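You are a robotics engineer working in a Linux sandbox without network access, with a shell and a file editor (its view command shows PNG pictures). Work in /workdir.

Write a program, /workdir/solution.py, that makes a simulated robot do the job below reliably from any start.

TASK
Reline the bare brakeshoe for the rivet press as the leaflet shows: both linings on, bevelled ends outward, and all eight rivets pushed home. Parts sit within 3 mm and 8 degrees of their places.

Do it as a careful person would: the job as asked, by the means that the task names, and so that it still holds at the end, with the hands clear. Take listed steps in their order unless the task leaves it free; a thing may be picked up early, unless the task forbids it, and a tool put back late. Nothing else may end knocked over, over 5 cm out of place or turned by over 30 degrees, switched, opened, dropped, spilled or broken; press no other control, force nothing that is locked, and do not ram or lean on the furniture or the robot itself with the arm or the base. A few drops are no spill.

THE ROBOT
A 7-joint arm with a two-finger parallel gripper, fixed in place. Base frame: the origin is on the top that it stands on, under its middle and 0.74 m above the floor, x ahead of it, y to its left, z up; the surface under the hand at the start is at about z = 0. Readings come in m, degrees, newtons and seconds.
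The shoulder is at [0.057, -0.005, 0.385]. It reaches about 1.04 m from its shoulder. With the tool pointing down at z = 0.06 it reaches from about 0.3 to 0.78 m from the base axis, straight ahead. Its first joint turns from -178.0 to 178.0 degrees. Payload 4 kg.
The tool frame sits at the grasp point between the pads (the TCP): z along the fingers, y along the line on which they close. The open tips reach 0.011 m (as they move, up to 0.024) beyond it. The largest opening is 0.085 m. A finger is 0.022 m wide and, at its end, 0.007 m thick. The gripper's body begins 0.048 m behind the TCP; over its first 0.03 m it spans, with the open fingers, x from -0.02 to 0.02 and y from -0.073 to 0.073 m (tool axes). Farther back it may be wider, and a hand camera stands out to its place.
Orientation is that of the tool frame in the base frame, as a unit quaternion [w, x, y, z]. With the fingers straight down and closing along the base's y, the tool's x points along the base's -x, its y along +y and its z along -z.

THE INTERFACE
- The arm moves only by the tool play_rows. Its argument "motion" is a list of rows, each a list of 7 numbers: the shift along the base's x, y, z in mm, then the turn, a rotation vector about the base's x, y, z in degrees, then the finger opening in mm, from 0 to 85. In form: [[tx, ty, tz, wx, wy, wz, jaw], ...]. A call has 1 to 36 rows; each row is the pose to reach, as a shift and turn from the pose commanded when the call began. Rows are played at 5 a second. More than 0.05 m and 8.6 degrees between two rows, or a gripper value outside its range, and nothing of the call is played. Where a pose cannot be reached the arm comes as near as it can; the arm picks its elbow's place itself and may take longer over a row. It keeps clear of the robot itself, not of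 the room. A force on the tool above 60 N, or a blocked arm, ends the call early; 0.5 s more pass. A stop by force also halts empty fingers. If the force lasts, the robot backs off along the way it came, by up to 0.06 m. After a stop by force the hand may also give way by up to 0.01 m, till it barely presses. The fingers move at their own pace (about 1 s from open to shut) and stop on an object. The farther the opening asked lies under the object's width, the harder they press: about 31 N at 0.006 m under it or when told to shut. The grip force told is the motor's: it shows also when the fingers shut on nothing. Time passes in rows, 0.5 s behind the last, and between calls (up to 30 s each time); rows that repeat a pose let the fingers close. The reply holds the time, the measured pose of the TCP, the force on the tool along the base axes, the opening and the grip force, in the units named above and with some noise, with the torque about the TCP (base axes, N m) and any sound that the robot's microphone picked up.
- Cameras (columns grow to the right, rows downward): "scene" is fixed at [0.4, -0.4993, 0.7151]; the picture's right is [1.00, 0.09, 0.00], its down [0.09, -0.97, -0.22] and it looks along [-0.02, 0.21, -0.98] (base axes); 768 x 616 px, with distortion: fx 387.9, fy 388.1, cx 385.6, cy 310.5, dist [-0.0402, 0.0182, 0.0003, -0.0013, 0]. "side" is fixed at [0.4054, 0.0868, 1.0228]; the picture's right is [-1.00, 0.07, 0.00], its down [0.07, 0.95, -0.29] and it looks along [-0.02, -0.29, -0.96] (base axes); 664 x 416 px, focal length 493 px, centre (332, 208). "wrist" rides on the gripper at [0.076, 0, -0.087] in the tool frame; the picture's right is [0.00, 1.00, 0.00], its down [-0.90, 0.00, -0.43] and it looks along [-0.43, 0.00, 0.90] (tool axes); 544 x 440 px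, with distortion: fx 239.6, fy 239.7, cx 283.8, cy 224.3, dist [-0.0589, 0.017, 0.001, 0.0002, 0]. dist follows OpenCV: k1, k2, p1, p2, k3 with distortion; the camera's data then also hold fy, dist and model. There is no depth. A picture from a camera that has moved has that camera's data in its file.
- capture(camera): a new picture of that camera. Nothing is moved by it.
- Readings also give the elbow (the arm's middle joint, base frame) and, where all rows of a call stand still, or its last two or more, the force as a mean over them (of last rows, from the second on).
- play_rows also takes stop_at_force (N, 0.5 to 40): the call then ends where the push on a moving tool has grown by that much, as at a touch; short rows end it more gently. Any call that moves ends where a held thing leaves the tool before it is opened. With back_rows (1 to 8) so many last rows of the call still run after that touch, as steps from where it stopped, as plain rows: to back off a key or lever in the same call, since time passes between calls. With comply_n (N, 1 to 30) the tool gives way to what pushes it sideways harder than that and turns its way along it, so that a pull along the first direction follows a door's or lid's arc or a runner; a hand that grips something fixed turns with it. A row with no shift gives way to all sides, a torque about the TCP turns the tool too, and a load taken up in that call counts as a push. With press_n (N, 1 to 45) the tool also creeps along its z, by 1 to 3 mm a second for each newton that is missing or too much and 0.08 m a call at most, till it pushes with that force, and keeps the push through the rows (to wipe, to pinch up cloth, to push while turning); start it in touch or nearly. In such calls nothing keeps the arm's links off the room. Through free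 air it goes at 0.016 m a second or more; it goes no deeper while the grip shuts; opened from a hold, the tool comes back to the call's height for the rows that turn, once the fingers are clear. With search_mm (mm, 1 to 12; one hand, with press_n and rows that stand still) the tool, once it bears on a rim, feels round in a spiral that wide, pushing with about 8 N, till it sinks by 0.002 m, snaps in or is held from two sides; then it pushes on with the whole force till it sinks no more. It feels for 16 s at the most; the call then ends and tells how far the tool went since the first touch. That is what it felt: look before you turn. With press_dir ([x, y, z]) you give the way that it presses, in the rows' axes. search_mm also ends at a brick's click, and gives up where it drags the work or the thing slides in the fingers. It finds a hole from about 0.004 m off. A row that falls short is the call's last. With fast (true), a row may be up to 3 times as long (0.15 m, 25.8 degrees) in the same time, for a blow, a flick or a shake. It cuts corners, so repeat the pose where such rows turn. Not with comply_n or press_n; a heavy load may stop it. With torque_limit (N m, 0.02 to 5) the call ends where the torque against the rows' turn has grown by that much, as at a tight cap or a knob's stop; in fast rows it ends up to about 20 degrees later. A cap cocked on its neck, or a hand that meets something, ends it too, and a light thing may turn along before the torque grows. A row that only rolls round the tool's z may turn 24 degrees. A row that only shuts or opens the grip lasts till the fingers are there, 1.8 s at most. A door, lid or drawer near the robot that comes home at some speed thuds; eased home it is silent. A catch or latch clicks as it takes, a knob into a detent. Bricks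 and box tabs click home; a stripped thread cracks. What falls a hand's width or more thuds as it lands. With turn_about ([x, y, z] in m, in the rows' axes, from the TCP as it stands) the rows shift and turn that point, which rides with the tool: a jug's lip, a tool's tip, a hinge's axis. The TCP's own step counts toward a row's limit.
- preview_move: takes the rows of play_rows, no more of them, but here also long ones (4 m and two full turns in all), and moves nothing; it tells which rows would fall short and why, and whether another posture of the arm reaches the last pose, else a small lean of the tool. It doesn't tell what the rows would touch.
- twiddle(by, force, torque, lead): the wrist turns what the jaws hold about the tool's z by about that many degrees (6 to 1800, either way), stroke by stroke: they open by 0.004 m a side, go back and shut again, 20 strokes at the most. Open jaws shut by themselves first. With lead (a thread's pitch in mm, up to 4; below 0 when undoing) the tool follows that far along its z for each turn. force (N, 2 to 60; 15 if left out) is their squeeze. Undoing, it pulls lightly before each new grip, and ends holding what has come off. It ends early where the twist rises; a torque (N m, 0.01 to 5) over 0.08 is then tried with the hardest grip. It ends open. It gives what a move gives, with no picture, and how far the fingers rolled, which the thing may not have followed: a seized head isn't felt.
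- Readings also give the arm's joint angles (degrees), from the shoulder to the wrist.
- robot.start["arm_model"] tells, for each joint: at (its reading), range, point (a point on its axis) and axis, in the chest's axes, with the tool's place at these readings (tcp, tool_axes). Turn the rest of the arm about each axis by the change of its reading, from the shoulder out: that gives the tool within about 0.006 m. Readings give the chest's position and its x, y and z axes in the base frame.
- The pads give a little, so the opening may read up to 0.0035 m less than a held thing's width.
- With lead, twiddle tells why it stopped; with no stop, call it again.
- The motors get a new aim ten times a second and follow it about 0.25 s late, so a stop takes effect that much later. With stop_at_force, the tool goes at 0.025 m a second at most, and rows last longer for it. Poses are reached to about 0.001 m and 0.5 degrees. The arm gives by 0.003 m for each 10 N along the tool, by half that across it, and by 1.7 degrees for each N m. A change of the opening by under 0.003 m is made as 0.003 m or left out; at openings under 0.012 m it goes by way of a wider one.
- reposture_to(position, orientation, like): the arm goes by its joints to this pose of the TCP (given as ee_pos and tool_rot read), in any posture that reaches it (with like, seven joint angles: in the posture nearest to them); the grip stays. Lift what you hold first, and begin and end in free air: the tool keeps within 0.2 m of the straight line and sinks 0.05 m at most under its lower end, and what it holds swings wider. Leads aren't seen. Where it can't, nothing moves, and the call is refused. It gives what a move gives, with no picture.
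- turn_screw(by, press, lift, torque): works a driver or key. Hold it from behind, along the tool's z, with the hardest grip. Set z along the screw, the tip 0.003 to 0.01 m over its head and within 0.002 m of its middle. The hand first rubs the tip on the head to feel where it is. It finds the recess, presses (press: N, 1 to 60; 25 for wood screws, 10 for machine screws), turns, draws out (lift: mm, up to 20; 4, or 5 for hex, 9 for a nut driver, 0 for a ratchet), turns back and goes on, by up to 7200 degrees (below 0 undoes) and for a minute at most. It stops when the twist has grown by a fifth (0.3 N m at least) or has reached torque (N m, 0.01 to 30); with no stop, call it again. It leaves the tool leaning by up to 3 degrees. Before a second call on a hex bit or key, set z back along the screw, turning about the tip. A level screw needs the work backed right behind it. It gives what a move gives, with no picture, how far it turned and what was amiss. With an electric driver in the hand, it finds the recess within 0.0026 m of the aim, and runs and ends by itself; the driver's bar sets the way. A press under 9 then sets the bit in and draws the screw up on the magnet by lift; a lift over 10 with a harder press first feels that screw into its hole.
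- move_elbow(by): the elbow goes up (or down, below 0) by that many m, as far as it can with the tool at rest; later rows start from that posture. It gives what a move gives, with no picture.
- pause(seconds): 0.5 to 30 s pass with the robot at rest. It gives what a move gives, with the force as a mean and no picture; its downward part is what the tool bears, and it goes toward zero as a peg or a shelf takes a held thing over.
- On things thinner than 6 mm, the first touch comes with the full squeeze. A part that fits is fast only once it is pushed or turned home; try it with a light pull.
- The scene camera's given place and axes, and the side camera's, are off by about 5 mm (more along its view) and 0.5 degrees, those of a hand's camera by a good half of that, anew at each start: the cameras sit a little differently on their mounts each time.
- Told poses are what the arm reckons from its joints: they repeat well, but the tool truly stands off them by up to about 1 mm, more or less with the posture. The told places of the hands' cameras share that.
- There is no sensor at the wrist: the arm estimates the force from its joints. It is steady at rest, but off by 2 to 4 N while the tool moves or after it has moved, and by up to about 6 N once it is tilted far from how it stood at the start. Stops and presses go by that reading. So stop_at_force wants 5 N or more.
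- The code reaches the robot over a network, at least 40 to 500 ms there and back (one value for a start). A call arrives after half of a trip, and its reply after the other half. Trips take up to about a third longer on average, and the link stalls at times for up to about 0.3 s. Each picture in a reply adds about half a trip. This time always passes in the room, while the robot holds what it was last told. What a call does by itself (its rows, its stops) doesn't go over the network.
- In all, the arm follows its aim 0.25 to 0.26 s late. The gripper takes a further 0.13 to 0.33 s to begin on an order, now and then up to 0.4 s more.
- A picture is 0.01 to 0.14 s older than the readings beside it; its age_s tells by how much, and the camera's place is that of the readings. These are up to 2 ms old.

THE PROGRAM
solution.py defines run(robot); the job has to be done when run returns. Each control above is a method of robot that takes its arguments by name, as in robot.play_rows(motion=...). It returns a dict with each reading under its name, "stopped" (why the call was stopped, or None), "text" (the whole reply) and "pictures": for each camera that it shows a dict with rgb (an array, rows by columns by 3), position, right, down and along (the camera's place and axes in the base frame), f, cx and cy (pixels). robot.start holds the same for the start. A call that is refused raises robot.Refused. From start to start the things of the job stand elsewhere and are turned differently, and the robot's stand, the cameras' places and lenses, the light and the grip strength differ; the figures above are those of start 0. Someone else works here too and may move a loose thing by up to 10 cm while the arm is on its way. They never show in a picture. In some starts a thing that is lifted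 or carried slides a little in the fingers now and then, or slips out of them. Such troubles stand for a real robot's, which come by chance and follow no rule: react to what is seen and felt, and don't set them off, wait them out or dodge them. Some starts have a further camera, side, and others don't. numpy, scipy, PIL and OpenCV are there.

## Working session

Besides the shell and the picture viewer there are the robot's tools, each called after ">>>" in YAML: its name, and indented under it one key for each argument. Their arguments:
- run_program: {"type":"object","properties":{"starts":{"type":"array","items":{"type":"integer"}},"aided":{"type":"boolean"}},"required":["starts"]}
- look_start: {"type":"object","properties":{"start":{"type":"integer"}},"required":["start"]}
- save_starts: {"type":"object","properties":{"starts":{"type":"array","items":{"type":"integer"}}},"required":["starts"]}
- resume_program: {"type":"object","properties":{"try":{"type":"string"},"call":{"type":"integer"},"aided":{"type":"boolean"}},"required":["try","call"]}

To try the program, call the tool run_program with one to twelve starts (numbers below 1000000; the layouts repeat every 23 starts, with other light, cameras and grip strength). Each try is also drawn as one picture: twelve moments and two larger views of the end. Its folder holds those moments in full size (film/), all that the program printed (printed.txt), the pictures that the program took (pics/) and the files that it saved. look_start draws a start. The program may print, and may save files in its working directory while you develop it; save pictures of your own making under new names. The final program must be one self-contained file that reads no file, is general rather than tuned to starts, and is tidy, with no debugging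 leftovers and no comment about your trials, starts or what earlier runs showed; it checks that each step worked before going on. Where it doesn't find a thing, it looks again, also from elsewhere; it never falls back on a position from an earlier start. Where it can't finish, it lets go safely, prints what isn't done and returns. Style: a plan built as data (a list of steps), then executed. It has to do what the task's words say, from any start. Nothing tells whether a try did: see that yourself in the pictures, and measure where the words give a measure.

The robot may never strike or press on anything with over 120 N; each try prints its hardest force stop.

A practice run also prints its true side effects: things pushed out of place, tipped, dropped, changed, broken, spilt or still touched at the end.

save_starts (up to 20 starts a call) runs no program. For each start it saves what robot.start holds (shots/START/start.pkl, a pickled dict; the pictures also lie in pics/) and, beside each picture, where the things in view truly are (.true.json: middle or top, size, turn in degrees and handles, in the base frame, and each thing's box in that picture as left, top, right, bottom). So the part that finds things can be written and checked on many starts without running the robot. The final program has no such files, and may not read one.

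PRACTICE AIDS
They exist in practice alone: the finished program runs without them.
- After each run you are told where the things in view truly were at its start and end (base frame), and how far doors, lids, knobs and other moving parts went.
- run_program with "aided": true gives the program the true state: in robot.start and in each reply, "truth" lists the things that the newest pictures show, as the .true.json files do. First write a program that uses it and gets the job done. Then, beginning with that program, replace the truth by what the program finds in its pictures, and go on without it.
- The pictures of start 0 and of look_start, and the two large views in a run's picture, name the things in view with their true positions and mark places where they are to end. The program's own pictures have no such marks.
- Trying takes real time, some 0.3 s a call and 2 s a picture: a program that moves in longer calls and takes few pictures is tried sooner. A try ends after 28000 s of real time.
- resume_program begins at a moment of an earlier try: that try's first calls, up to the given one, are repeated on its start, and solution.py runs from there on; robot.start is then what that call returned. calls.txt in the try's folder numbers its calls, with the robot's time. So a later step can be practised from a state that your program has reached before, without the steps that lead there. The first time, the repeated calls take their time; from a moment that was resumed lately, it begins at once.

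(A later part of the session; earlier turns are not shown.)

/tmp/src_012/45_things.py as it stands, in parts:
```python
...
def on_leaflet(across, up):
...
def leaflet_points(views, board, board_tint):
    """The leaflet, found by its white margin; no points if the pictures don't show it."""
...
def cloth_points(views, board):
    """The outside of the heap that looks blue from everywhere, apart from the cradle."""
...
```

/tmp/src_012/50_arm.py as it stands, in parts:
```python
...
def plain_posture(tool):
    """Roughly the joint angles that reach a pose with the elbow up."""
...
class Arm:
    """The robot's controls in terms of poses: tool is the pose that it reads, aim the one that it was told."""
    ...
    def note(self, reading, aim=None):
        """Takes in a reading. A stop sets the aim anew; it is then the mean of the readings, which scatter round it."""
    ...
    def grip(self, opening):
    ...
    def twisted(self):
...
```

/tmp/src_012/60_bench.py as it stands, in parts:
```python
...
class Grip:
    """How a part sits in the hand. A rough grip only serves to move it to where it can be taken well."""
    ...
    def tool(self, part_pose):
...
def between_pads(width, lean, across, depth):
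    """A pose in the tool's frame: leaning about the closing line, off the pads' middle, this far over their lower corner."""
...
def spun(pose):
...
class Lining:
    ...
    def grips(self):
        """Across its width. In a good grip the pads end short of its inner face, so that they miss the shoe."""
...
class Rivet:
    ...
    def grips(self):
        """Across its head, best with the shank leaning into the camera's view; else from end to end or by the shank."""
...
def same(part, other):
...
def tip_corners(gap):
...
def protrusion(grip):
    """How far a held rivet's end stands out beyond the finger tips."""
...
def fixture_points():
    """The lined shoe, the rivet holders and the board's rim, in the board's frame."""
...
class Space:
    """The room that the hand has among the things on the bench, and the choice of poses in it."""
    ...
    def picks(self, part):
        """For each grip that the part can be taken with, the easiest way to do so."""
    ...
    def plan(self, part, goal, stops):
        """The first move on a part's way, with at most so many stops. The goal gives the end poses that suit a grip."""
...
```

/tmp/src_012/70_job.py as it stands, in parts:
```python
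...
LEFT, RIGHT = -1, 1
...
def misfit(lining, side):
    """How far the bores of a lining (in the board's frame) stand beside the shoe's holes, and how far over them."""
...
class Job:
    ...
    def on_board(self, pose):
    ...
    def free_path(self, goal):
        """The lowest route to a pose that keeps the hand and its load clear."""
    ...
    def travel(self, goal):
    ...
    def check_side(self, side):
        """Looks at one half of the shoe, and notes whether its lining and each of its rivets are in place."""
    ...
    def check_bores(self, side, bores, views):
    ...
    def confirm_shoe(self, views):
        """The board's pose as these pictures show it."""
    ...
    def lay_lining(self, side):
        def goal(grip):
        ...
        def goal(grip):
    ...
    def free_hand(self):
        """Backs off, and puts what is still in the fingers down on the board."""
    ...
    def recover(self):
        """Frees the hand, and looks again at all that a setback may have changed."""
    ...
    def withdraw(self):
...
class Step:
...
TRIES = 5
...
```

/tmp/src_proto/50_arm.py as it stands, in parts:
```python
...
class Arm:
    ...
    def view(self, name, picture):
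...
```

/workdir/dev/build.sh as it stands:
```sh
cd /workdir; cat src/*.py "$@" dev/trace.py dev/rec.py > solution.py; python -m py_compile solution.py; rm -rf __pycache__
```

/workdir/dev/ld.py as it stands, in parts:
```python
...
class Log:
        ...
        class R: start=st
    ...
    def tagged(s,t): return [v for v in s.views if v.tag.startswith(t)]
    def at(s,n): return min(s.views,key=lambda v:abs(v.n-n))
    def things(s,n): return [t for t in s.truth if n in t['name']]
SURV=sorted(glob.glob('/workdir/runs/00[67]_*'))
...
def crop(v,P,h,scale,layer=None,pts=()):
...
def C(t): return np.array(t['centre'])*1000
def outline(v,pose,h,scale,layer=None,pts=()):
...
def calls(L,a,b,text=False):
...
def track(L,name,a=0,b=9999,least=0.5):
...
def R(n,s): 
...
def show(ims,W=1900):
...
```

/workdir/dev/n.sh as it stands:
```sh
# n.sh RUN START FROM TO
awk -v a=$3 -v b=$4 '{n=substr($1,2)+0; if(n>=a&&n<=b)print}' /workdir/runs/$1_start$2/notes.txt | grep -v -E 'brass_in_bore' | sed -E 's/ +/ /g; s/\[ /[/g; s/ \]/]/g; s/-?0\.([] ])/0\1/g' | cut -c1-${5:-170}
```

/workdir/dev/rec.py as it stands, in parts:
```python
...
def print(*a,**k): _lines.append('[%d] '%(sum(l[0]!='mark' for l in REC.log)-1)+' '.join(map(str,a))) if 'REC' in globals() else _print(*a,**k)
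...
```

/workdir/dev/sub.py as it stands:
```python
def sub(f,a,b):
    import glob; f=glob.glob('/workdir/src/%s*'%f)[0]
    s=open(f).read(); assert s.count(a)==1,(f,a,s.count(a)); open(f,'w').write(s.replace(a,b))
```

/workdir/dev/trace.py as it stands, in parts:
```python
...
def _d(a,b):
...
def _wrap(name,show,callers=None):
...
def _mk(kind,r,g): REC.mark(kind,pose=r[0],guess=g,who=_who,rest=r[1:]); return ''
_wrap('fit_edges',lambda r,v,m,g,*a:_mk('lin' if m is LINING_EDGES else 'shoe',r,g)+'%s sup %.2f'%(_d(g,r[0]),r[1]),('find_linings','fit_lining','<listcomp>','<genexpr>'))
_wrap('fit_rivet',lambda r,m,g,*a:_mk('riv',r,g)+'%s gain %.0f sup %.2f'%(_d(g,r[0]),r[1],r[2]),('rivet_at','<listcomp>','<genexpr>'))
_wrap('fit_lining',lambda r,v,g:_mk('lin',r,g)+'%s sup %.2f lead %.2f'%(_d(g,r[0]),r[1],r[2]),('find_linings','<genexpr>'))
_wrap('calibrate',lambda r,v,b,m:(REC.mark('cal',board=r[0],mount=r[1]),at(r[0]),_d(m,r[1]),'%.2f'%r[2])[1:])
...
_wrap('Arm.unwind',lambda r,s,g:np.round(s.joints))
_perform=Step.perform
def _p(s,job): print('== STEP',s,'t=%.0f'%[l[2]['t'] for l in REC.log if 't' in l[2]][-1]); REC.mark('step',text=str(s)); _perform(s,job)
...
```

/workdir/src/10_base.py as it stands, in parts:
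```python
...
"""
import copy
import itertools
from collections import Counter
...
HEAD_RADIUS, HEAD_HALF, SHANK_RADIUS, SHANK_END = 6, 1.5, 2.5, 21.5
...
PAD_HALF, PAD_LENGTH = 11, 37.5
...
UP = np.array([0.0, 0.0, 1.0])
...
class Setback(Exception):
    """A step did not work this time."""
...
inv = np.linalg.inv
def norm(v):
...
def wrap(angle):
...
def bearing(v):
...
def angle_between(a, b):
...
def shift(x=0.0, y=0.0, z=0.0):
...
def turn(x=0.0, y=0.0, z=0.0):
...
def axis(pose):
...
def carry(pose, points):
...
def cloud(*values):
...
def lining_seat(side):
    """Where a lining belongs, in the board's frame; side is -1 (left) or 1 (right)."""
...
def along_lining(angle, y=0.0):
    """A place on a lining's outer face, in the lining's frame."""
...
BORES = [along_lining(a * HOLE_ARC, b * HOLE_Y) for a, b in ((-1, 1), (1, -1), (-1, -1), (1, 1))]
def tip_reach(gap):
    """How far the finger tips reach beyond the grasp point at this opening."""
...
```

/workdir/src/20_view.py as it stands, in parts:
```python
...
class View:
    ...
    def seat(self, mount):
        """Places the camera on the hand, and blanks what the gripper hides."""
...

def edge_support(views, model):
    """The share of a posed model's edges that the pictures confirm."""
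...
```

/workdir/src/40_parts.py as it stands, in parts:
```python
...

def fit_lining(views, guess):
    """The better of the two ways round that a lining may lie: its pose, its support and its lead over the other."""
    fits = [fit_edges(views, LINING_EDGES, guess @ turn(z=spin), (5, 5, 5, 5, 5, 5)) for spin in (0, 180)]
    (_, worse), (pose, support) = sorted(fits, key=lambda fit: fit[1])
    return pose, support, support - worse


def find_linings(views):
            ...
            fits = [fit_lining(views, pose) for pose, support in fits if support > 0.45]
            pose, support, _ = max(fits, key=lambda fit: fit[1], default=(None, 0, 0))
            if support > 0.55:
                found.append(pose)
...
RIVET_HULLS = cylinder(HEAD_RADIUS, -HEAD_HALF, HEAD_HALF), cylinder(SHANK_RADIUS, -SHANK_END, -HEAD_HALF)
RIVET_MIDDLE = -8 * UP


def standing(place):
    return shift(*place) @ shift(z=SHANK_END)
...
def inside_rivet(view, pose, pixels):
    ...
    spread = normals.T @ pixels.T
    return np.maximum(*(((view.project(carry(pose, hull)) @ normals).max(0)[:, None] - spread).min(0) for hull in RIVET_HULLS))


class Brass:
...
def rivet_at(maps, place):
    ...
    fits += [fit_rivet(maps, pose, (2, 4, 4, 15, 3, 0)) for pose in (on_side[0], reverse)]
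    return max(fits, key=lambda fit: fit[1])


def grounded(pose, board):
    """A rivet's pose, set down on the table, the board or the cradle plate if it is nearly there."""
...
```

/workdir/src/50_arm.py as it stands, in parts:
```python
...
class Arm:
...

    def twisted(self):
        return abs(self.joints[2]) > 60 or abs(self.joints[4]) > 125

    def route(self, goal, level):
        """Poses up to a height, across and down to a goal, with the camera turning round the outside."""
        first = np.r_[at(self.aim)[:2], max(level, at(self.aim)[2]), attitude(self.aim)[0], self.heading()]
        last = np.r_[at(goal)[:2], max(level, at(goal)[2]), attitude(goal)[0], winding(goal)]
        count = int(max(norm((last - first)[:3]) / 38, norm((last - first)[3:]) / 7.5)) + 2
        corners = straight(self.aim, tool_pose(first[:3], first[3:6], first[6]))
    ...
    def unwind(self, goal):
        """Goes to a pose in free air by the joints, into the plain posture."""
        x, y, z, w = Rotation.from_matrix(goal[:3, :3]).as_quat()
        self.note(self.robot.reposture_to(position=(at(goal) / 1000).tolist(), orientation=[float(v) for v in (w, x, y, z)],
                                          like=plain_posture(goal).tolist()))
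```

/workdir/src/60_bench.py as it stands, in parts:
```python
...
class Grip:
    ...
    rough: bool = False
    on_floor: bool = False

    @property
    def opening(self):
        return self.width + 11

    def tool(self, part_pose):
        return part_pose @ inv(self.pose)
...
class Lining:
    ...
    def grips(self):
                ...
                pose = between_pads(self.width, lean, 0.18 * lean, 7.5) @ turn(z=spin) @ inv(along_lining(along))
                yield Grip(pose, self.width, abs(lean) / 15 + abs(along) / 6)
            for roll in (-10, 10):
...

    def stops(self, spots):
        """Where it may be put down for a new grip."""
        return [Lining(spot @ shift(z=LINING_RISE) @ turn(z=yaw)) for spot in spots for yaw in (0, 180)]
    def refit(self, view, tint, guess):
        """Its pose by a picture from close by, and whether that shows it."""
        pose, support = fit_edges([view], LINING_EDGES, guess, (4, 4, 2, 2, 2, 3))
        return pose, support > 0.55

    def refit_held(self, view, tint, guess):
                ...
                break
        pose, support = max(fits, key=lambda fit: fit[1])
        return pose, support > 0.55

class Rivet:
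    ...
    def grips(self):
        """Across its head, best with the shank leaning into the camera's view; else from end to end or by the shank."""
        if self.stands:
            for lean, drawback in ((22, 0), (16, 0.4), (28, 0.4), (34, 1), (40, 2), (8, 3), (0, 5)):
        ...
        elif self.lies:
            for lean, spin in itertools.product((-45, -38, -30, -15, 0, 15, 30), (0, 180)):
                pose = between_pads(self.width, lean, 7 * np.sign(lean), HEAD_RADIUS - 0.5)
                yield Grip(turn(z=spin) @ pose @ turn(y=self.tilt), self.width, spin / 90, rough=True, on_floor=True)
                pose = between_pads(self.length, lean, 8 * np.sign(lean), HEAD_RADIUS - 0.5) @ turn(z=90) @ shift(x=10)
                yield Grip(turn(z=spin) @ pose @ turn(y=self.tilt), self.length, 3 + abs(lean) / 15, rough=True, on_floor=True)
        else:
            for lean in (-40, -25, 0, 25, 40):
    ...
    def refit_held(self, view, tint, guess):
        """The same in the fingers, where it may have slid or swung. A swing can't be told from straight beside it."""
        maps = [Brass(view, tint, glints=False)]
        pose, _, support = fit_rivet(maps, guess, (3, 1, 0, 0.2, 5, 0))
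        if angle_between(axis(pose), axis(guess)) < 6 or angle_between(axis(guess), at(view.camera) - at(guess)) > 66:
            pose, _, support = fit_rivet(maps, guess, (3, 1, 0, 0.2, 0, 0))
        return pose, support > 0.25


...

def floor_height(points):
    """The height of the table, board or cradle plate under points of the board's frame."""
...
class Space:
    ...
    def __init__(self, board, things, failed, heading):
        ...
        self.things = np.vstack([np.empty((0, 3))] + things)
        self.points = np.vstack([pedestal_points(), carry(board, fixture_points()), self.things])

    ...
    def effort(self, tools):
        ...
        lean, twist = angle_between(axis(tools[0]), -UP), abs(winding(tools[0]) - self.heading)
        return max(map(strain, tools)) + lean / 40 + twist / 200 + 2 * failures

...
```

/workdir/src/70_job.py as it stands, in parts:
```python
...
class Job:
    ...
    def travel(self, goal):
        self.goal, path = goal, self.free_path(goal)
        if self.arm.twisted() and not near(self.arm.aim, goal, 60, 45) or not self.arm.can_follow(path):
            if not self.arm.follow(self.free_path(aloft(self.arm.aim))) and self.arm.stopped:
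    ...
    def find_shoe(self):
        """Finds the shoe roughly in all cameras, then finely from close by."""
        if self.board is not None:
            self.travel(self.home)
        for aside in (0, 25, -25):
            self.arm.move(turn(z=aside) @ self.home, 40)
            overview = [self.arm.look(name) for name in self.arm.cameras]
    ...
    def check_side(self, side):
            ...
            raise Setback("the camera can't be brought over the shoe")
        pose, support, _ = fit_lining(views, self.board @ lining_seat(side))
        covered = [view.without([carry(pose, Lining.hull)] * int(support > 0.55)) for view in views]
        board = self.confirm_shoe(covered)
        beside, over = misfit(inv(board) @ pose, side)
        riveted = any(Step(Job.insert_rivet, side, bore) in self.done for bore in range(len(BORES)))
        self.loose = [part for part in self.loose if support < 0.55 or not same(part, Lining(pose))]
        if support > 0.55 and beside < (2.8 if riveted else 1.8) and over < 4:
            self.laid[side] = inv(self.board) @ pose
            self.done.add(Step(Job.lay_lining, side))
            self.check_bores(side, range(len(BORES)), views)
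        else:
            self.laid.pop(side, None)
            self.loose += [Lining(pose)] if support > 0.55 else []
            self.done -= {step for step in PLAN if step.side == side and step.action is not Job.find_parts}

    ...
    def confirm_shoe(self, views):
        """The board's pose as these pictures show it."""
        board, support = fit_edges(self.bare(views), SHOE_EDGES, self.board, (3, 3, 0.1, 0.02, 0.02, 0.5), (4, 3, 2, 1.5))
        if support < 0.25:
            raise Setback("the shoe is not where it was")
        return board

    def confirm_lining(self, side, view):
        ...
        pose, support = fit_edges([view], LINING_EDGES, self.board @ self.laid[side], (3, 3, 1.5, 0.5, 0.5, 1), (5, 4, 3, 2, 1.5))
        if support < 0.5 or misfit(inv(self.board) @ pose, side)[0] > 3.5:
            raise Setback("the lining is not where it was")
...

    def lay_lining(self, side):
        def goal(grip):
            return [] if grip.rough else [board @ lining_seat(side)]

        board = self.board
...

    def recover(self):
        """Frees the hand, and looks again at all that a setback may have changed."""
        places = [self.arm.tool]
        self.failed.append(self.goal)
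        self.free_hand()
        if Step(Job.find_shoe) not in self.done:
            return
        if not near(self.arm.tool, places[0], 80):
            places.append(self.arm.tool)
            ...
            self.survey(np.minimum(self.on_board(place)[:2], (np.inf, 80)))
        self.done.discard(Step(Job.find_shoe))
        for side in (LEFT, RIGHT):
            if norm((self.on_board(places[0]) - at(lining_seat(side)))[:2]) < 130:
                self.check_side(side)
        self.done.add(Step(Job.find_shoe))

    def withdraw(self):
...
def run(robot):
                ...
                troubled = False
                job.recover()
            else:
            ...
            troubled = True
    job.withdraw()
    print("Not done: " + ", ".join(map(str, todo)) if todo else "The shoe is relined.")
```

```bash
cd /workdir && export OMP_NUM_THREADS=1; cat > /tmp/e.py <<'E'
exec(open('/workdir/dev/sub.py').read())
sub(40,'''def fit_lining(views, guess):
    """The better of the two ways round that a lining may lie: its pose, its support and its lead over the other."""
    fits = [fit_edges(views, LINING_EDGES, guess @ turn(z=spin), (5, 5, 5, 5, 5, 5)) for spin in (0, 180)]
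    (_, worse), (pose, support) = sorted(fits, key=lambda fit: fit[1])
    return pose, support, support - worse
''','''def lining_support(views, pose):
    """The support of a lining's worse half, since one half can be mistaken for the other."""
    return min(edge_support(views, posed(pose, LINING_EDGES[LINING_EDGES[:, 0] * end > 0])) for end in (-1, 1))


def fit_lining(views, guess):
    """The better of the two ways round that a lining may lie: its pose and its support."""
    fits = [fit_edges(views, LINING_EDGES, guess @ turn(z=spin), (5, 5, 5, 5, 5, 5)) for spin in (0, 180)]
    pose = best_of(fits)[0]
    return pose, lining_support(views, pose)
''')
sub(40,'''            pose, support, _ = max(fits, key=lambda fit: fit[1], default=(None, 0, 0))
            if support > 0.55:''','''            pose, support = best_of(fits)
            if support > 0.5:''')
sub(40,'''    return max(fits, key=lambda fit: fit[1])


def grounded''','''    return best_of(fits)


def grounded''')
sub(20,'''def edge_support(''','''def best_of(fits):
    """The best of several fits; each begins with its pose and its merit."""
    return max(fits, key=lambda fit: fit[1], default=(None, 0))


def edge_support(''')
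sub(40,'''    return np.maximum(*(((view.project(carry(pose, hull)) @ normals).max(0)[:, None] - spread).min(0) for hull in RIVET_HULLS))
''','''    outlines = [(view.project(carry(pose, hull)) @ normals).max(0) + BRASS_BLOOM for hull in RIVET_HULLS]
    return np.maximum(*((outline[:, None] - spread).min(0) for outline in outlines))
''')
sub(40,'''RIVET_MIDDLE = -8 * UP
''','''RIVET_MIDDLE = -8 * UP
RIVET_TOP = cylinder(HEAD_RADIUS + 0.5, HEAD_HALF, HEAD_HALF + 4)
BRASS_BLOOM = 0.5
''')
sub(60,'''        pose, support = fit_edges([view], LINING_EDGES, guess, (4, 4, 2, 2, 2, 3))
        return pose, support > 0.55
''','''        pose = fit_edges([view], LINING_EDGES, guess, (4, 4, 2, 2, 2, 3))[0]
        return pose, lining_support([view], pose) > 0.5
''')
sub(60,'''        pose, support = max(fits, key=lambda fit: fit[1])
        return pose, support > 0.55''','''        pose, support = best_of(fits)
        return pose, support > 0.55''')
sub(60,'''        """The same in the fingers, where it may have slid or swung. A swing can't be told from straight beside it."""
        maps = [Brass(view, tint, glints=False)]
        pose, _, support = fit_rivet(maps, guess, (3, 1, 0, 0.2, 5, 0))
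        if angle_between(axis(pose), axis(guess)) < 6 or angle_between(axis(guess), at(view.camera) - at(guess)) > 66:
            pose, _, support = fit_rivet(maps, guess, (3, 1, 0, 0.2, 0, 0))
        return pose, support > 0.25
''','''        """The same in the fingers, where it may have slid or swung. The head's top is left out, as it mirrors the light."""
        pose, from_beside = guess, angle_between(axis(guess), at(view.camera) - at(guess)) > 66
        for last in (False, False, True):
            steady = from_beside or last and angle_between(axis(pose), axis(guess)) < 6
            maps = [Brass(view.without([carry(pose, RIVET_TOP)]), tint, glints=False)]
            pose, _, support = fit_rivet(maps, guess, (3, 1, 0, 2, 0 if steady else 5, 0))
        return pose, support > 0.4
''')
sub(60,'''abs(lean) / 15 + abs(along) / 6)''','''abs(lean) / 15 + 3 * ramp(lean, 15, 36) + abs(along) / 6)''')
sub(60,'''def floor_height(''','''def fence_points():
    """Behind the leaflet's top and beyond the bench's far corner the room is unknown, so the hand keeps out."""
    heights = np.arange(20, 700, 40)
    return np.r_[cloud(np.arange(-470, 800, 30), (380,), heights), cloud((-470,), np.arange(200, 380, 30), heights)]


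def floor_height(''')
sub(60,'''carry(board, fixture_points()), self.things])''','''carry(board, np.r_[fixture_points(), fence_points()]), self.things])''')
sub(60,'''twist / 200 + 2 * failures''','''twist / 200 + 2 * failures ** 2''')
E
python /tmp/e.py; sed -i "s/'%s sup %.2f lead %.2f'%(_d(g,r\[0\]),r\[1\],r\[2\])/'%s sup %.2f'%(_d(g,r[0]),r[1])/" dev/trace.py
cat > /tmp/a.py <<'E'
exec(open('/workdir/dev/ld.py').read())
np.set_printoptions(precision=1)
for r,s in ((12,8),(12,3),(12,2),(12,12),(11,0)):
    L=R(r,s); sh=L.things('brakeshoe')[0]; TB=shift(*C(sh)[:2])@turn(z=sh['yaw']); ncal=[n for n,m in L.marks if m['tag']=='cal'][0]
    B,mount,_=calibrate([v for v in L.views if v.tool is not None and 4<v.n<=ncal],L.board,L.arm.told_mount); out=[]
    for n,m in L.marks:
        if m['tag']=='lin' and m['who']=='refit': v=L.at(n); out.append(round(float(lining_support([v],fit_edges([v],LINING_EDGES,m['guess'],(4,4,2,2,2,3))[0])),2))
        if m['tag']=='lin' and m['who']=='check_side':
            V=[v for v in L.views if v.n<=n][-2:]; [v.seat(mount) for v in V]; side=int(np.sign(at(inv(B)@m['guess'])[0]))
            p,sup=fit_lining(V,B@lining_seat(side)); hulls=[carry(p,Lining.hull)]+[carry(B@lining_seat(-side),Lining.hull)]*(side>0 or n>300)
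            b,sb=fit_edges([v.without(hulls) for v in V],SHOE_EDGES,B,(3,3,.1,.02,.02,.5),(4,3,2,1.5))
            t=min((t for t in V[0].truth if 'brake lin' in t['name']),key=lambda t:norm(C(t)-at(p)))
            print(s,n,side,'sup %.2f'%sup,at(inv(B@lining_seat(side))@p),'%.1f %.1f'%misfit(inv(B)@p,side),'| shoe %.2f'%sb,at(inv(B)@b)[:2],'%.1f'%misfit(inv(b)@p,side)[0],'| true',carry(inv(TB),C(t)),t['yaw'])
    print('refit',out)
E
python /tmp/a.py
```

```text
8 76 -1 sup 0.90 [ 0.4  4.9 -0.4] 5.2 0.4 | shoe 0.79 [0.3 0.1] 5.4 | true [-63.  -5.  81.] 90.0
8 99 -1 sup 0.87 [-0.3  0.1  0.2] 0.4 0.4 | shoe 0.73 [0.1 0.2] 0.5 | true [-63.   0.  81.] 90.0
8 229 1 sup 0.33 [1.3 1.  1.3] 72.9 15.1 | shoe 0.73 [-0.1 -0.1] 73.0 | true [  4.   0. 103.] -89.0
8 249 -1 sup 0.43 [ 0.2 -0.3 -0.6] 1.1 1.4 | shoe 0.58 [0.3 0.4] 1.2 | true [-63.  -1.  81.] 90.0
8 255 1 sup 0.33 [1.6 1.1 1. ] 73.1 15.3 | shoe 0.62 [-0.1  0. ] 73.2 | true [  4.   0. 103.] -89.0
8 331 -1 sup 0.37 [ 0.2 -0.4 -0. ] 1.1 0.7 | shoe 0.71 [0.3 0.2] 1.1 | true [-63.  -1.  81.] 90.0
8 337 1 sup 0.34 [1.8 1.  1. ] 73.2 15.5 | shoe 0.67 [0.2 0.3] 73.0 | true [  4.   0. 103.] -89.0
8 446 -1 sup 0.85 [0.4 0.6 0. ] 0.8 0.1 | shoe 0.71 [0.  0.3] 1.1 | true [-63.  -1.  81.] 90.0
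8 452 1 sup 0.94 [-0.1 -3.9 -0.2] 3.9 0.3 | shoe 0.68 [0.  0.2] 4.0 | true [63. -4. 81.] -90.0
8 487 1 sup 0.91 [ 0.6 -1.4 -0.2] 1.6 0.2 | shoe 0.62 [-0.1 -0.1] 1.4 | true [63. -1. 81.] -90.0
8 578 1 sup 0.87 [ 0.4 -0.4  0.1] 0.8 0.2 | shoe 0.63 [0.1 0.1] 0.8 | true [63.  0. 81.] -90.0
8 584 -1 sup 0.85 [ 0.2  0.7 -0.1] 0.9 0.2 | shoe 0.71 [0.2 0.2] 1.0 | true [-63.  -1.  81.] 90.0
refit [0.96, 0.91, 0.17, 0.88]
3 68 -1 sup 0.90 [-0.1 -0.2 -0.3] 0.3 0.4 | shoe 0.69 [0.1 0.1] 0.3 | true [-63.   0.  81.] 90.0
3 138 -1 sup 0.90 [ 0.1  1.1 -0. ] 1.3 0.1 | shoe 0.78 [ 0.3 -0.3] 1.1 | true [-63.  -1.  81.] 90.0
3 210 -1 sup 0.91 [0.2 1.1 0.2] 1.3 0.3 | shoe 0.78 [ 0. -0.] 1.1 | true [-63.  -1.  81.] 90.0
3 260 -1 sup 0.88 [ 0.2  1.2 -0.4] 1.4 0.5 | shoe 0.74 [ 0.3 -0.2] 1.5 | true [-63.  -1.  81.] 90.0
3 343 1 sup 0.88 [ 0.2 -0.  -0.4] 0.3 0.6 | shoe 0.61 [-0.1 -0.4] 0.6 | true [63.  0. 81.] -90.0
refit [0.96, 0.06]
2 68 -1 sup 0.83 [-0.8 -0.5  0.3] 1.0 0.5 | shoe 0.77 [0.4 0.5] 0.5 | true [-63.   0.  81.] 90.0
2 172 1 sup 0.88 [-0.4 -1.   0.1] 1.3 0.2 | shoe 0.69 [ 0. -0.] 1.3 | true [63. -1. 81.] -90.0
2 212 1 sup 0.92 [-0.2 -1.2  0.6] 1.2 0.7 | shoe 0.68 [-0.1  0.2] 1.4 | true [63. -1. 81.] -90.0
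2 231 -1 sup 0.75 [0.1 0.5 0.6] 0.6 0.7 | shoe 0.52 [ 0.4 -0.3] 0.9 | true [-63.  -1.  81.] 90.0
2 237 1 sup 0.87 [-0.2 -1.   0.8] 1.0 1.0 | shoe 0.67 [-0.1  0.3] 1.3 | true [63. -1. 81.] -90.0
2 260 1 sup 0.90 [ 0.2 -1.2  0.8] 1.2 1.0 | shoe 0.67 [0.1 0.7] 1.7 | true [63. -1. 81.] -90.0
2 280 1 sup 0.89 [ 0.3 -1.3  0.3] 1.3 0.4 | shoe 0.70 [0.1 0.3] 1.5 | true [63. -1. 81.] -90.0
2 304 1 sup 0.89 [-0.1 -1.1  0.3] 1.1 0.4 | shoe 0.68 [-0.4  0.3] 1.4 | true [63. -1. 81.] -90.0
refit [0.93, 0.0, 0.5, 0.5, 0.5]
12 68 -1 sup 0.87 [-0.  -0.2 -0.5] 0.3 0.6 | shoe 0.77 [-0.1 -0.3] 0.5 | true [-63.   0.  81.] 90.0
12 259 1 sup 0.87 [ 2.  -0.1  2.6] 2.5 3.9 | shoe 0.63 [-0.3  0. ] 2.8 | true [66.  0. 82.] -90.0
12 299 1 sup 0.85 [ 0.4  0.1 -0.5] 0.5 0.7 | shoe 0.63 [0.1 0.5] 0.6 | true [63.  0. 81.] -90.0
12 386 1 sup 0.81 [ 0.1  0.2 -0.1] 0.3 0.3 | shoe 0.59 [-0.   0.5] 0.4 | true [63.  0. 81.] -90.0
12 392 -1 sup 0.82 [ 0.5 -0.8 -0. ] 1.1 0.2 | shoe 0.71 [0.1 0.7] 0.7 | true [-63.   0.  81.] 90.0
refit [0.96, 0.06, 0.5]
0 66 -1 sup 0.93 [ 0.5 -0.   0.1] 0.5 0.2 | shoe 0.71 [ 0.2 -0.1] 0.7 | true [-63.   0.  81.] 0.0
0 186 1 sup 0.92 [-0.3  0.3 -0.3] 0.5 0.3 | shoe 0.58 [-0.2 -0.3] 0.6 | true [63.  0. 81.] 180.0
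0 283 1 sup 0.87 [-0.4 -0.5 -0.2] 0.7 0.2 | shoe 0.58 [-0.3 -1. ] 0.3 | true [63.  0. 81.] -180.0
0 289 -1 sup 0.78 [ 0.1 -0.8 -0. ] 0.8 0.3 | shoe 0.60 [-0.2 -0.4] 1.1 | true [-63.   1.  81.] 0.0
refit [0.96, 0.96]
```

```bash
cd /workdir && export OMP_NUM_THREADS=1; sh dev/n.sh 012 8 405 452 150 | grep -v 'refit_held>fit_edges' | head -30; python - <<'E'
exec(open('/workdir/dev/ld.py').read())
L=R(12,8); track(L,'brake lin',330,460)
L=R(12,12); track(L,'brake lin',236,260); calls(L,248,252)
E
sh dev/n.sh 012 12 236 259 150 | awk '!/refit_held>fit_edges/ || c[$1]++<2'
```

```text
[405] insert rivet 1 left: the rivet does not find its hole
[409] free_hand>touch True left 13.9
[425] recover>survey [-46. -22.]: l[66 -4 92]23 r[-139 110 34]1 l[231 -29 36]0 r[332 54 36]0 r[345 98 37]1 r[310 188 24]1
[430] travel>unwind [37. 14. 0 127. 0 39. 80]
[440] recover>survey [-140 80]: r[-139 110 34]1 l[66 -4 92]23 l[231 -29 36]0 r[332 54 36]0 r[345 98 37]1 r[310 188 24]1
[446] check_side>fit_lining [0.6 0.6 1.3] [0 -0.4 -0.2] sup 0.81 lead 0.19
[446] confirm_shoe>fit_edges [0.1 0 0] [0 0 0.1] sup 0.58
[446] check_side>misfit 1.11 1.67
[452] check_side>fit_lining [-0.7 -3.8 1.3] [0.2 -0.8 0] sup 0.91 lead 0.24
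[452] confirm_shoe>fit_edges [-0.2 0.2 0] [0 0 -0.1] sup 0.66
[452] check_side>misfit 3.97 1.77
[452] == STEP push rivet 1 left t=743
346 play_rows brake lining [63. -4. 81.] 23 -90.0
242 play_rows brake lining [264. -36.  23.] 0 -90.0
243 play_rows brake lining [264. -36.  50.] 0 -90.0
245 play_rows brake lining [ 63.  85. 134.] 22 -90.0
248 play_rows brake lining [70.  0. 94.] 23 -90.0
250 play_rows brake lining [68.  0. 87.] 22 -89.0
251 play_rows brake lining [66.  0. 83.] 21 -89.0
252 play_rows brake lining [66.  0. 82.] 21 -90.0
248 play_rows 6 [-85.2  -7.7 -40.    0.2  -0.2   0.3  44. ] [265.6 182.1 108.1] [0.1, -0.1, -1.0] 0.0559 397.2 False
250 play_rows 2 [-0.1  2.7 -6.5 -0.1 -0.1  0.  44. ] [264.4 184.4 101.6] [-1.2, -0.4, -1.1] 0.0559 398.6 False
251 play_rows 8 [  0.1   6.6 -15.7   0.   -0.    0.   44. ] [265.2 186.6  96.9] [-0.3, -0.8, 1.0] 0.0559 400.1 True
252 play_rows 3 [ 0.  0.  0. -0.  0. -0. 67.] [265.2 186.6  96.9] [-0.4, -0.5, 1.0] 0.0677 401.8 False
[236] confirm_lining>fit_edges [-0.2 -0.5 0.2] [-0.1 0.1 0.1] sup 0.82
[236] == STEP lay lining right t=379
[236] fetch>choose lining at [264.3 -35. 34.3] tilt 0 cost 8.2 lam 41 w56 stop None j [-51. 63. 0 137. -64. 28. 29.]
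[239] refit>fit_edges [1.1 0.6 1.8] [0.4 0.6 0] sup 0.88
[241] pick_up>touch False left 0.1
[242] pick_up>grip 44 gap 55.9
[246] refit_held>fit_edges [-0.3 -0.1 -0.8] [-0.2 -0.2 0] sup 0.95
[246] confirm_shoe>fit_edges [1.6 -0.9 0] [0 0 0.4] sup 0.30
[249] refit_held>fit_edges [-0.1 0 0] [0 0.1 0] sup 0.93
[251] lower>touch True left 11.8
[259] check_side>fit_lining [1.3 0.8 5.6] [0 -1.9 0.3] sup 0.91 lead 0.25
[259] confirm_shoe>fit_edges [-0.1 1.1 0] [0 0 0] sup 0.58
[259] check_side>misfit 2.42 6.88
[259] lay lining right: the lining does not lie on its holes
```

```bash
cd /workdir && export OMP_NUM_THREADS=1; cat > /tmp/e.py <<'E'
exec(open('/workdir/dev/sub.py').read())
sub(60,'''        pose = fit_edges([view], LINING_EDGES, guess, (4, 4, 2, 2, 2, 3))[0]
        return pose, lining_support([view], pose) > 0.5
''','''        pose, support = fit_edges([view], LINING_EDGES, guess, (4, 4, 2, 2, 2, 3))
        return pose, support > 0.6
''')
sub(50,'''    def twisted(self):
        return abs(self.joints[2]) > 60 or abs(self.joints[4]) > 125
''','''    def twisted(self):
        return abs(self.joints[2]) > 60 or abs(self.joints[4]) > 125

    def raise_elbow(self):
        if abs(self.joints[2]) > 40:
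            with contextlib.suppress(self.robot.Refused):
                self.note(self.robot.move_elbow(by=0.3), self.aim)
''')
sub(50,'''        """Goes to a pose in free air by the joints, into the plain posture."""
        x, y, z, w = Rotation.from_matrix(goal[:3, :3]).as_quat()
        self.note(self.robot.reposture_to(position=(at(goal) / 1000).tolist(), orientation=[float(v) for v in (w, x, y, z)],
                                          like=plain_posture(goal).tolist()))
''','''        """Goes to a pose in free air by the joints, into the plain posture, if there is a way."""
        x, y, z, w = Rotation.from_matrix(goal[:3, :3]).as_quat().tolist()
        place, joints = (at(goal) / 1000).tolist(), plain_posture(goal).tolist()
        with contextlib.suppress(self.robot.Refused):
            self.note(self.robot.reposture_to(position=place, orientation=[w, x, y, z], like=joints))
''')
sub(10,'import copy\n','import contextlib\nimport copy\n')
sub(70,'''        self.goal, path = goal, self.free_path(goal)
        if self.arm.twisted()''','''        self.arm.raise_elbow()
        self.goal, path = goal, self.free_path(goal)
        if self.arm.twisted()''')
sub(70,'''        pose, support, _ = fit_lining(views, self.board @ lining_seat(side))
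        covered = [view.without([carry(pose, Lining.hull)] * int(support > 0.55)) for view in views]
        board = self.confirm_shoe(covered)
        beside, over = misfit(inv(board) @ pose, side)
        riveted = any(Step(Job.insert_rivet, side, bore) in self.done for bore in range(len(BORES)))
        self.loose = [part for part in self.loose if support < 0.55 or not same(part, Lining(pose))]
        if support > 0.55 and beside < (2.8 if riveted else 1.8) and over < 4:
            self.laid[side] = inv(self.board) @ pose
            self.done.add(Step(Job.lay_lining, side))
            self.check_bores(side, range(len(BORES)), views)
        else:
            self.laid.pop(side, None)
            self.loose += [Lining(pose)] if support > 0.55 else []
''','''        pose, support = fit_lining(views, self.board @ lining_seat(side))
        seen = [Lining(pose)] if support > 0.5 else []
        board = self.confirm_shoe([view.without([carry(pose, lining.hull) for lining in seen]) for view in views])
        beside, over = misfit(inv(board) @ pose, side)
        riveted = any(Step(Job.insert_rivet, side, bore) in self.done for bore in range(len(BORES)))
        self.loose = [part for part in self.loose if not any(same(part, lining) for lining in seen)]
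        if seen and beside < (3 if riveted else 2) and over < 2.8:
            self.laid[side] = inv(self.board) @ pose
            self.done.add(Step(Job.lay_lining, side))
            self.check_bores(side, range(len(BORES)), views)
        else:
            self.laid.pop(side, None)
            self.loose += seen
''')
sub(70,'''        """The board's pose as these pictures show it."""''','''        """The board's pose as these pictures show it; the known one if they show little of it."""''')
sub(70,'''        if support < 0.25:
            raise Setback("the shoe is not where it was")
        return board''','''        if support < 0.2:
            raise Setback("the shoe is not where it was")
        return board if support > 0.55 else self.board''')
sub(70,'''misfit(inv(self.board) @ pose, side)[0] > 3.5:''','''misfit(inv(self.board) @ pose, side)[0] > 4:''')
sub(70,'''            return [] if grip.rough else [board @ lining_seat(side)]
''','''            return [] if grip.rough else [board @ lining_seat(side) @ along_lining(-0.2)]
''')
sub(70,'''    def lay_lining(self, side):
''','''    def lay_lining(self, side):
        """Lays a lining on its holes, a hair inward so that it doesn't ride up on the cradle's end stop."""
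''')
sub(70,'''    def recover(self):
''','''    def recover(self, side):
''')
sub(70,'''        self.done.discard(Step(Job.find_shoe))
        for side in (LEFT, RIGHT):
            if norm((self.on_board(places[0]) - at(lining_seat(side)))[:2]) < 130:
                self.check_side(side)
        self.done.add(Step(Job.find_shoe))
''','''        if norm(self.on_board(places[0])[:2]) < 200:
            self.done.discard(Step(Job.find_shoe))
            self.check_side(side)
            self.done.add(Step(Job.find_shoe))
''')
sub(70,'job.recover()','job.recover(step.side)')
sub(70,'''        self.free_hand()
        if self.board is not None:
            self.travel(self.home)
''','''        if self.board is not None:
            self.free_hand()
            self.travel(self.home)
''')
sub(70,'''    job.withdraw()
''','''    for _ in range(TRIES):
        try:
            job.withdraw()
            break
        except (Setback, robot.Refused) as setback:
            print(f"withdraw: {setback}")
''')
E
python /tmp/e.py; cat > dev/t14.py <<'E'
# coverage of the planner for lying rivets and displaced linings
exec(open('/workdir/dev/ld.py').read())
import json
L=Log(SURV[1]); cloth=carry(inv(L.board),cloth_points(L.tagged('shoe')+L.tagged('survey'),L.board))
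def layout(n):
    T={}
    for f in glob.glob('shots/%d/pics/*.true.json'%n):
        j=json.load(open(f)); j=j if isinstance(j,list) else j.get('things')
        for t in j:
            if 'centre' in t: T[(t['name'],tuple(t['centre']))]=t
    T=list(T.values()); g=lambda k:[t for t in T if k in t['name']]
    s=g('brakeshoe')[0]; B=shift(*C(s)[:2])@turn(z=s['yaw']); lf=g('leaflet')
    P=shift(*C(lf[0])[:2])@turn(z=lf[0]['yaw'])@shift(y=-95) if lf else B@shift(y=210)
    return B,g,carry(P,np.r_[on_leaflet(np.linspace(-210,210,54),np.arange(0,60,8)),on_leaflet(np.linspace(-210,210,22),np.linspace(70,305,13))]),P
def rgoal(B,sd): return lambda grip:spun(B@lining_seat(sd)@BORES[1]@shift(z=SHANK_END-10))*bool(protrusion(grip)>10.5 and not grip.rough)
def code(m): return '-' if not m else 'D' if m.stop is None else 's' if getattr(m.stop,'stands',1) else 'w' if m.grip.width>20 else 'l'
if __name__=='__main__':
  for n in range(22):
    B,g,leaf,P=layout(n); out=[]
    for t in g('rivet'):
        if t['tilt']>45:
            c=C(t); q=carry(inv(B),c); S=Space(B,[leaf,carry(B,cloth)],[],0)
            out.append((q[:2].round().tolist(),''.join(code(S.plan(Rivet(B@lying((q[0],q[1],floor_height(q)),y)),rgoal(B,np.sign(q[0])),2)) for y in range(0,360,30))))
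    print(n,at(inv(B))[:2].round(),round(bearing(B[:3,0])),'leaflet',at(inv(B)@P)[:2].round(),out,flush=True)
E
time python dev/t14.py
```

```text
0 [ 380. -265.] 180 leaflet [-24. 217.] []
1 [ 380. -265.] -135 leaflet [-122.  209.] []
2 [ 280. -265.] -90 leaflet [  9. 199.] [([225.0, 72.0], 'wwss--sw--l-')]
3 [ 280. -265.] -90 leaflet [-13. 222.] [([300.0, 193.0], 'w-lll-w-----')]
4 [ 330. -265.] -90 leaflet [  3. 216.] [([-343.0, 195.0], '----l-w-----')]
5 [ 380. -265.] -90 leaflet [ -4. 210.] [([322.0, 195.0], 'wllll-w--l-w')]
6 [ 280. -265.] -90 leaflet [  0. 210.] []
7 [ 280. -265.] -90 leaflet [  0. 210.] [([374.0, 64.0], 'll-w--l--w-l')]
8 [ 330. -265.] -90 leaflet [  0. 210.] []
9 [ 330. -265.] -90 leaflet [-26. 213.] []
10 [ 330. -265.] -90 leaflet [  0. 210.] []
11 [ 280. -264.] -135 leaflet [ -0. 210.] []
12 [ 280. -265.] -90 leaflet [-13. 207.] [([-371.0, 92.0], '---w-lll-w--')]
13 [ 280. -264.] -135 leaflet [ -0. 210.] []
14 [ 330. -265.] -90 leaflet [  0. 210.] []
15 [ 280. -265.] -90 leaflet [-31. 220.] []
16 [ 430. -215.] -90 leaflet [  0. 210.] []
17 [ 380. -265.] -90 leaflet [-84. 201.] []
18 [ 280. -264.] -135 leaflet [ 19. 215.] []
19 [ 280. -265.] -90 leaflet [  0. 220.] [([-230.0, 193.0], 'w-lll-w-----')]
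20 [ 330. -265.] -90 leaflet [ 38. 199.] [([372.0, 90.0], 'l--w-----w--')]
21 [ 280. -265.] -90 leaflet [  0. 210.] []
real	1m2.167s
user	1m2.061s
sys	0m0.092s
```

```bash
cd /workdir && export OMP_NUM_THREADS=1; cat > /tmp/e.py <<'E'
exec(open('/workdir/dev/sub.py').read())
sub(60,'''    on_floor: bool = False

    @property
    def opening(self):
        return self.width + 11
''','''    on_floor: bool = False
    play: float = 11

    @property
    def opening(self):
        return self.width + self.play
''')
sub(60,'''        """Across its head, best with the shank leaning into the camera's view; else from end to end or by the shank."""
''','''        """Across its head, best with the shank leaning into the camera's view; by the shank if it is head down."""
''')
sub(60,'''            for lean, spin in itertools.product((-45, -38, -30, -15, 0, 15, 30), (0, 180)):
                pose = between_pads(self.width, lean, 7 * np.sign(lean), HEAD_RADIUS - 0.5)
                yield Grip(turn(z=spin) @ pose @ turn(y=self.tilt), self.width, spin / 90, rough=True, on_floor=True)
                pose = between_pads(self.length, lean, 8 * np.sign(lean), HEAD_RADIUS - 0.5) @ turn(z=90) @ shift(x=10)
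                yield Grip(turn(z=spin) @ pose @ turn(y=self.tilt), self.length, 3 + abs(lean) / 15, rough=True, on_floor=True)
''','''            for (pose, width, drawback), spin, play in itertools.product(self.floor_holds(), (0, 180), (11, 6)):
                yield Grip(turn(z=spin) @ pose @ turn(y=self.tilt), width, drawback + spin / 90 + (11 - play) / 2, True, True, play)
''')
sub(60,'''    def stops(self, spots):
        """Where it may be put down for a new grip: on''','''    def floor_holds(self):
        """Pose, width and drawback for a rivet on its side: across its head, across its shank, or from end to end."""
        depth, shank = HEAD_RADIUS - 0.5, 2 * SHANK_RADIUS
        for lean, across in [(lean, 7 * np.sign(lean)) for lean in (-45, -38, -30, -15, 0, 15, 30)] + [(0, -7), (0, 7)]:
            yield between_pads(self.width, lean, across, depth), self.width, abs(across) / 10
            yield between_pads(self.length, lean, across, depth) @ turn(z=90) @ shift(x=10), self.length, 5 + abs(lean) / 15
        for lean, overlap in itertools.product((0, -10), (9, 15)):
            yield between_pads(shank, lean, -PAD_HALF, depth) @ shift(x=SHANK_END - overlap), shank, 4 - overlap / 10

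    def stops(self, spots):
        """Where it may be put down for a new grip: on''')
E
python /tmp/e.py; python - <<'E'
exec(open('/workdir/dev/ld.py').read())
r=Rivet(lying((0,0,0),0))
for g in list(r.grips())[-16::4]: print(carry(g.pose,[(0,0,0),(0,0,-21.5)]).ravel(),tip_reach(5),carry(g.tool(r.pose),tip_corners(5))[:,2])
E
time python dev/t14.py | grep "'"
```

```text
[-23.5    0.    18.81  -2.26   0.    22.17] 24.310340868242278 [0.7 0.7 0.7 0.7]
[-17.5    0.    18.81   3.74   0.    22.17] 24.310340868242278 [0.7 0.7 0.7 0.7]
[-23.31   0.    16.55  -2.98   0.    23.55] 24.310340868242278 [0.7  0.7  4.52 4.52]
[-17.4    0.    17.6    2.93   0.    24.6 ] 24.310340868242278 [0.7  0.7  4.52 4.52]
2 [ 280. -265.] -90 leaflet [  9. 199.] [([225.0, 72.0], 'wlss-sslllll')]
3 [ 280. -265.] -90 leaflet [-13. 222.] [([300.0, 193.0], 'wlllllwlllll')]
4 [ 330. -265.] -90 leaflet [  3. 216.] [([-343.0, 195.0], '----llww----')]
5 [ 380. -265.] -90 leaflet [ -4. 210.] [([322.0, 195.0], 'wlllllllllll')]
7 [ 280. -265.] -90 leaflet [  0. 210.] [([374.0, 64.0], 'll-ww-ll-w-l')]
12 [ 280. -265.] -90 leaflet [-13. 207.] [([-371.0, 92.0], 'lllw-lll-wll')]
19 [ 280. -265.] -90 leaflet [  0. 220.] [([-230.0, 193.0], 'lllll-wlll--')]
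20 [ 330. -265.] -90 leaflet [ 38. 199.] [([372.0, 90.0], 'l--w--l--w--')]
real	5m28.688s
user	5m28.511s
sys	0m0.072s
```

```bash
cd /workdir && export OMP_NUM_THREADS=1; cat > /tmp/a.py <<'E'
__name__='x'; exec(open('/workdir/dev/t14.py').read())
ims=[]
for d in ('007_start4','007_start7','007_start19','007_start12','006_start3'):
    L=Log('/workdir/runs/'+d); V=L.tagged('survey'); tint=board_tint(L.tagged('shoe'),L.board); B=L.board
    t=[t for t in L.things('rivet') if t['tilt']>45][0]; q=carry(inv(B),C(t))
    V=sorted(V,key=lambda v:norm(at(v.camera)-C(t)))[:4]
    P=[p for p in find_rivets([Brass(v,tint) for v in V],B,q,40)]; p=min(P,key=lambda p:norm(at(p)-C(t))); r=Rivet(p)
    cl=cloth_points(L.tagged('shoe')+L.tagged('survey'),B)
    S=Space(B,[leaflet_points(L.tagged('shoe')+L.tagged('survey'),B,tint),cl],[],0); t0=time.time(); m=S.plan(r,rgoal(B,np.sign(q[0])),2)
    print(d,q,'truth yaw',wrap(t['yaw']-bearing(B[:3,0])).round(),'head',carry(inv(B),at(p)),'yaw',wrap(bearing(axis(p))-bearing(B[:3,0])).round(),code(m),m and (m.grip.width,m.grip.play,round(m.cost,1)),len(S.picks(r)),'%.1fs'%(time.time()-t0))
    ims+=[crop(v,C(t),60,3,pts=[cl]) for v in V[:2]]
for n in (2,5,20):
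    B,g,_,_=layout(n); print(n,[(carry(inv(B),C(t)),wrap(t['yaw']-bearing(B[:3,0]))) for t in g('rivet') if t['tilt']>45],[(carry(inv(B),C(t)),t['size']) for t in g('rag')+g('cloth')])
show(ims,1830)
E
python /tmp/a.py
```

```text
007_start4 [-342.59  196.14    5.17] truth yaw -172.0 head [-345.02  205.86    6.16] yaw 104.0 l (12, 11, np.float64(27.1)) 4 2.9s
007_start7 [373.82  64.49   4.91] truth yaw -61.0 head [384.62  63.46   6.14] yaw -8.0 l (12, 11, np.float64(27.2)) 16 5.9s
007_start19 [-229.52  193.26    5.37] truth yaw -11.0 head [-228.91  203.46    6.25] yaw 85.0 l (12, 11, np.float64(25.3)) 12 4.6s
007_start12 [-369.33   93.88    5.59] truth yaw -101.0 head [-380.01   99.21    6.16] yaw 151.0 l (12, 11, np.float64(29.7)) 4 3.2s
006_start3 [300.87 191.74   5.28] truth yaw 143.0 head [300.49 201.93   6.16] yaw 90.0 l (12, 11, np.float64(25.9)) 10 4.7s
2 [(array([225.,  72.,  17.]), np.float64(9.0))] []
5 [(array([322., 195.,   5.]), np.float64(-1.0))] []
20 [(array([372.,  90.,   5.]), np.float64(83.0))] []
```

View /workdir/view/a.png

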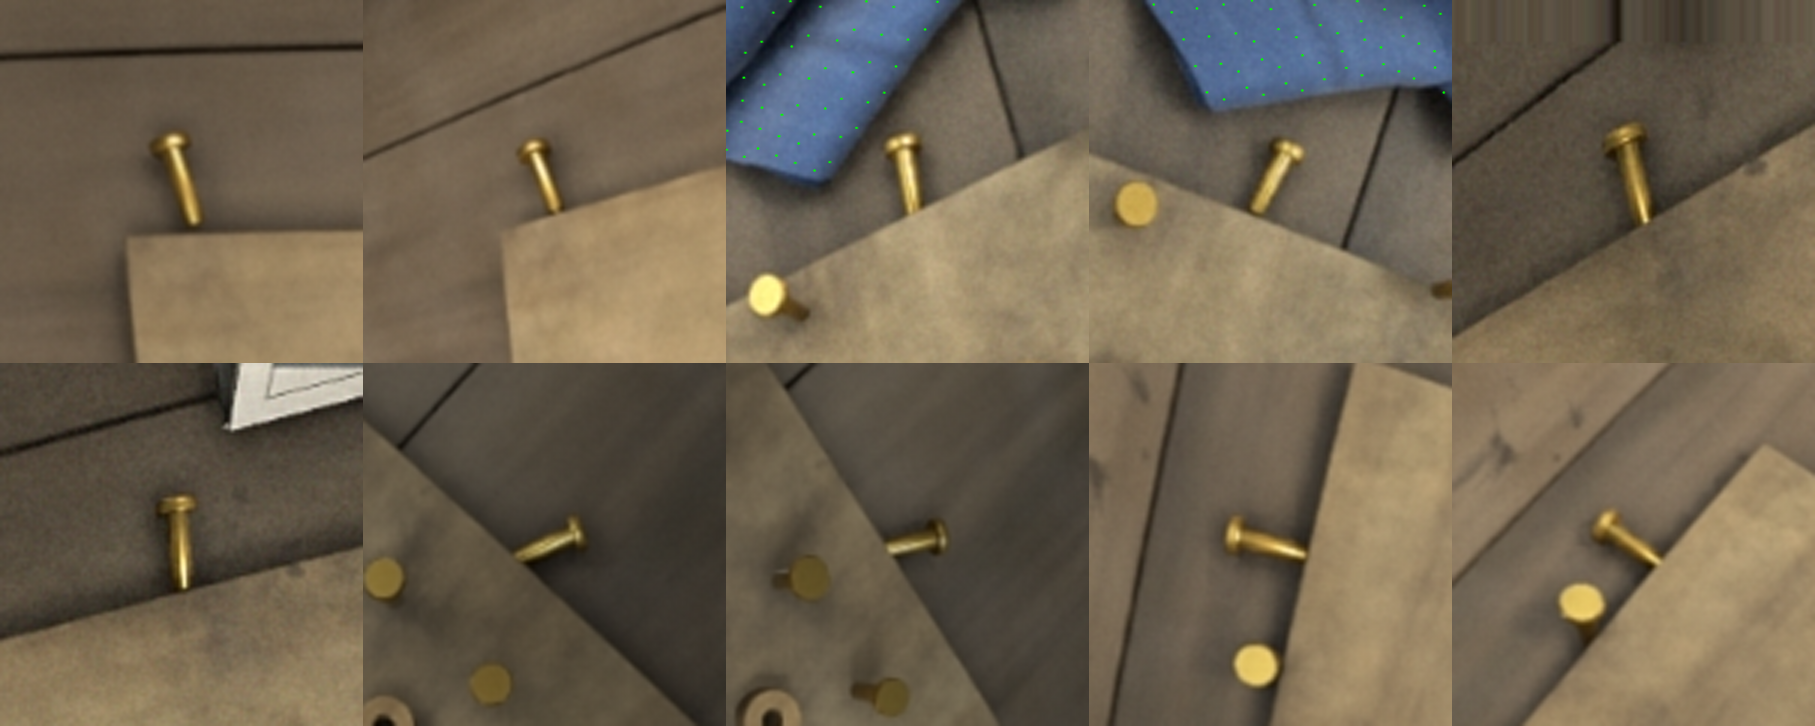

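```bash
cd /workdir && python - <<'E'
s=open('dev/trace.py').read()
s=s.replace("_perform=Step.perform","""_re=Arm.raise_elbow
def _r(s):
    j=np.round(s.joints); _re(s)
    if abs(j[2])>40: print('travel>raise_elbow',j,np.round(s.joints))
Arm.raise_elbow=_r
_perform=Step.perform""")
s=s.replace("('find_linings','fit_lining','<listcomp>','<genexpr>'))","('find_linings','fit_lining','refit_held','<listcomp>','<genexpr>'))").replace("('rivet_at','<listcomp>','<genexpr>'))","""('rivet_at','refit_held','<listcomp>','<genexpr>'))
def _held(kind):
    def f(r,s,v,t,g):
        globals()['_who']='refit_held'; return _mk(kind,r,g)+'%s %s'%(_d(g,r[0]),r[1])+(' sup %.2f'%edge_support([v],posed(r[0],LINING_EDGES)) if kind=='lin' else '')
    return f
_wrap('Rivet.refit_held',_held('riv')); _wrap('Lining.refit_held',_held('lin'))""")
open('dev/trace.py','w').write(s)
E
sh dev/build.sh
```

```text
(no output)
```

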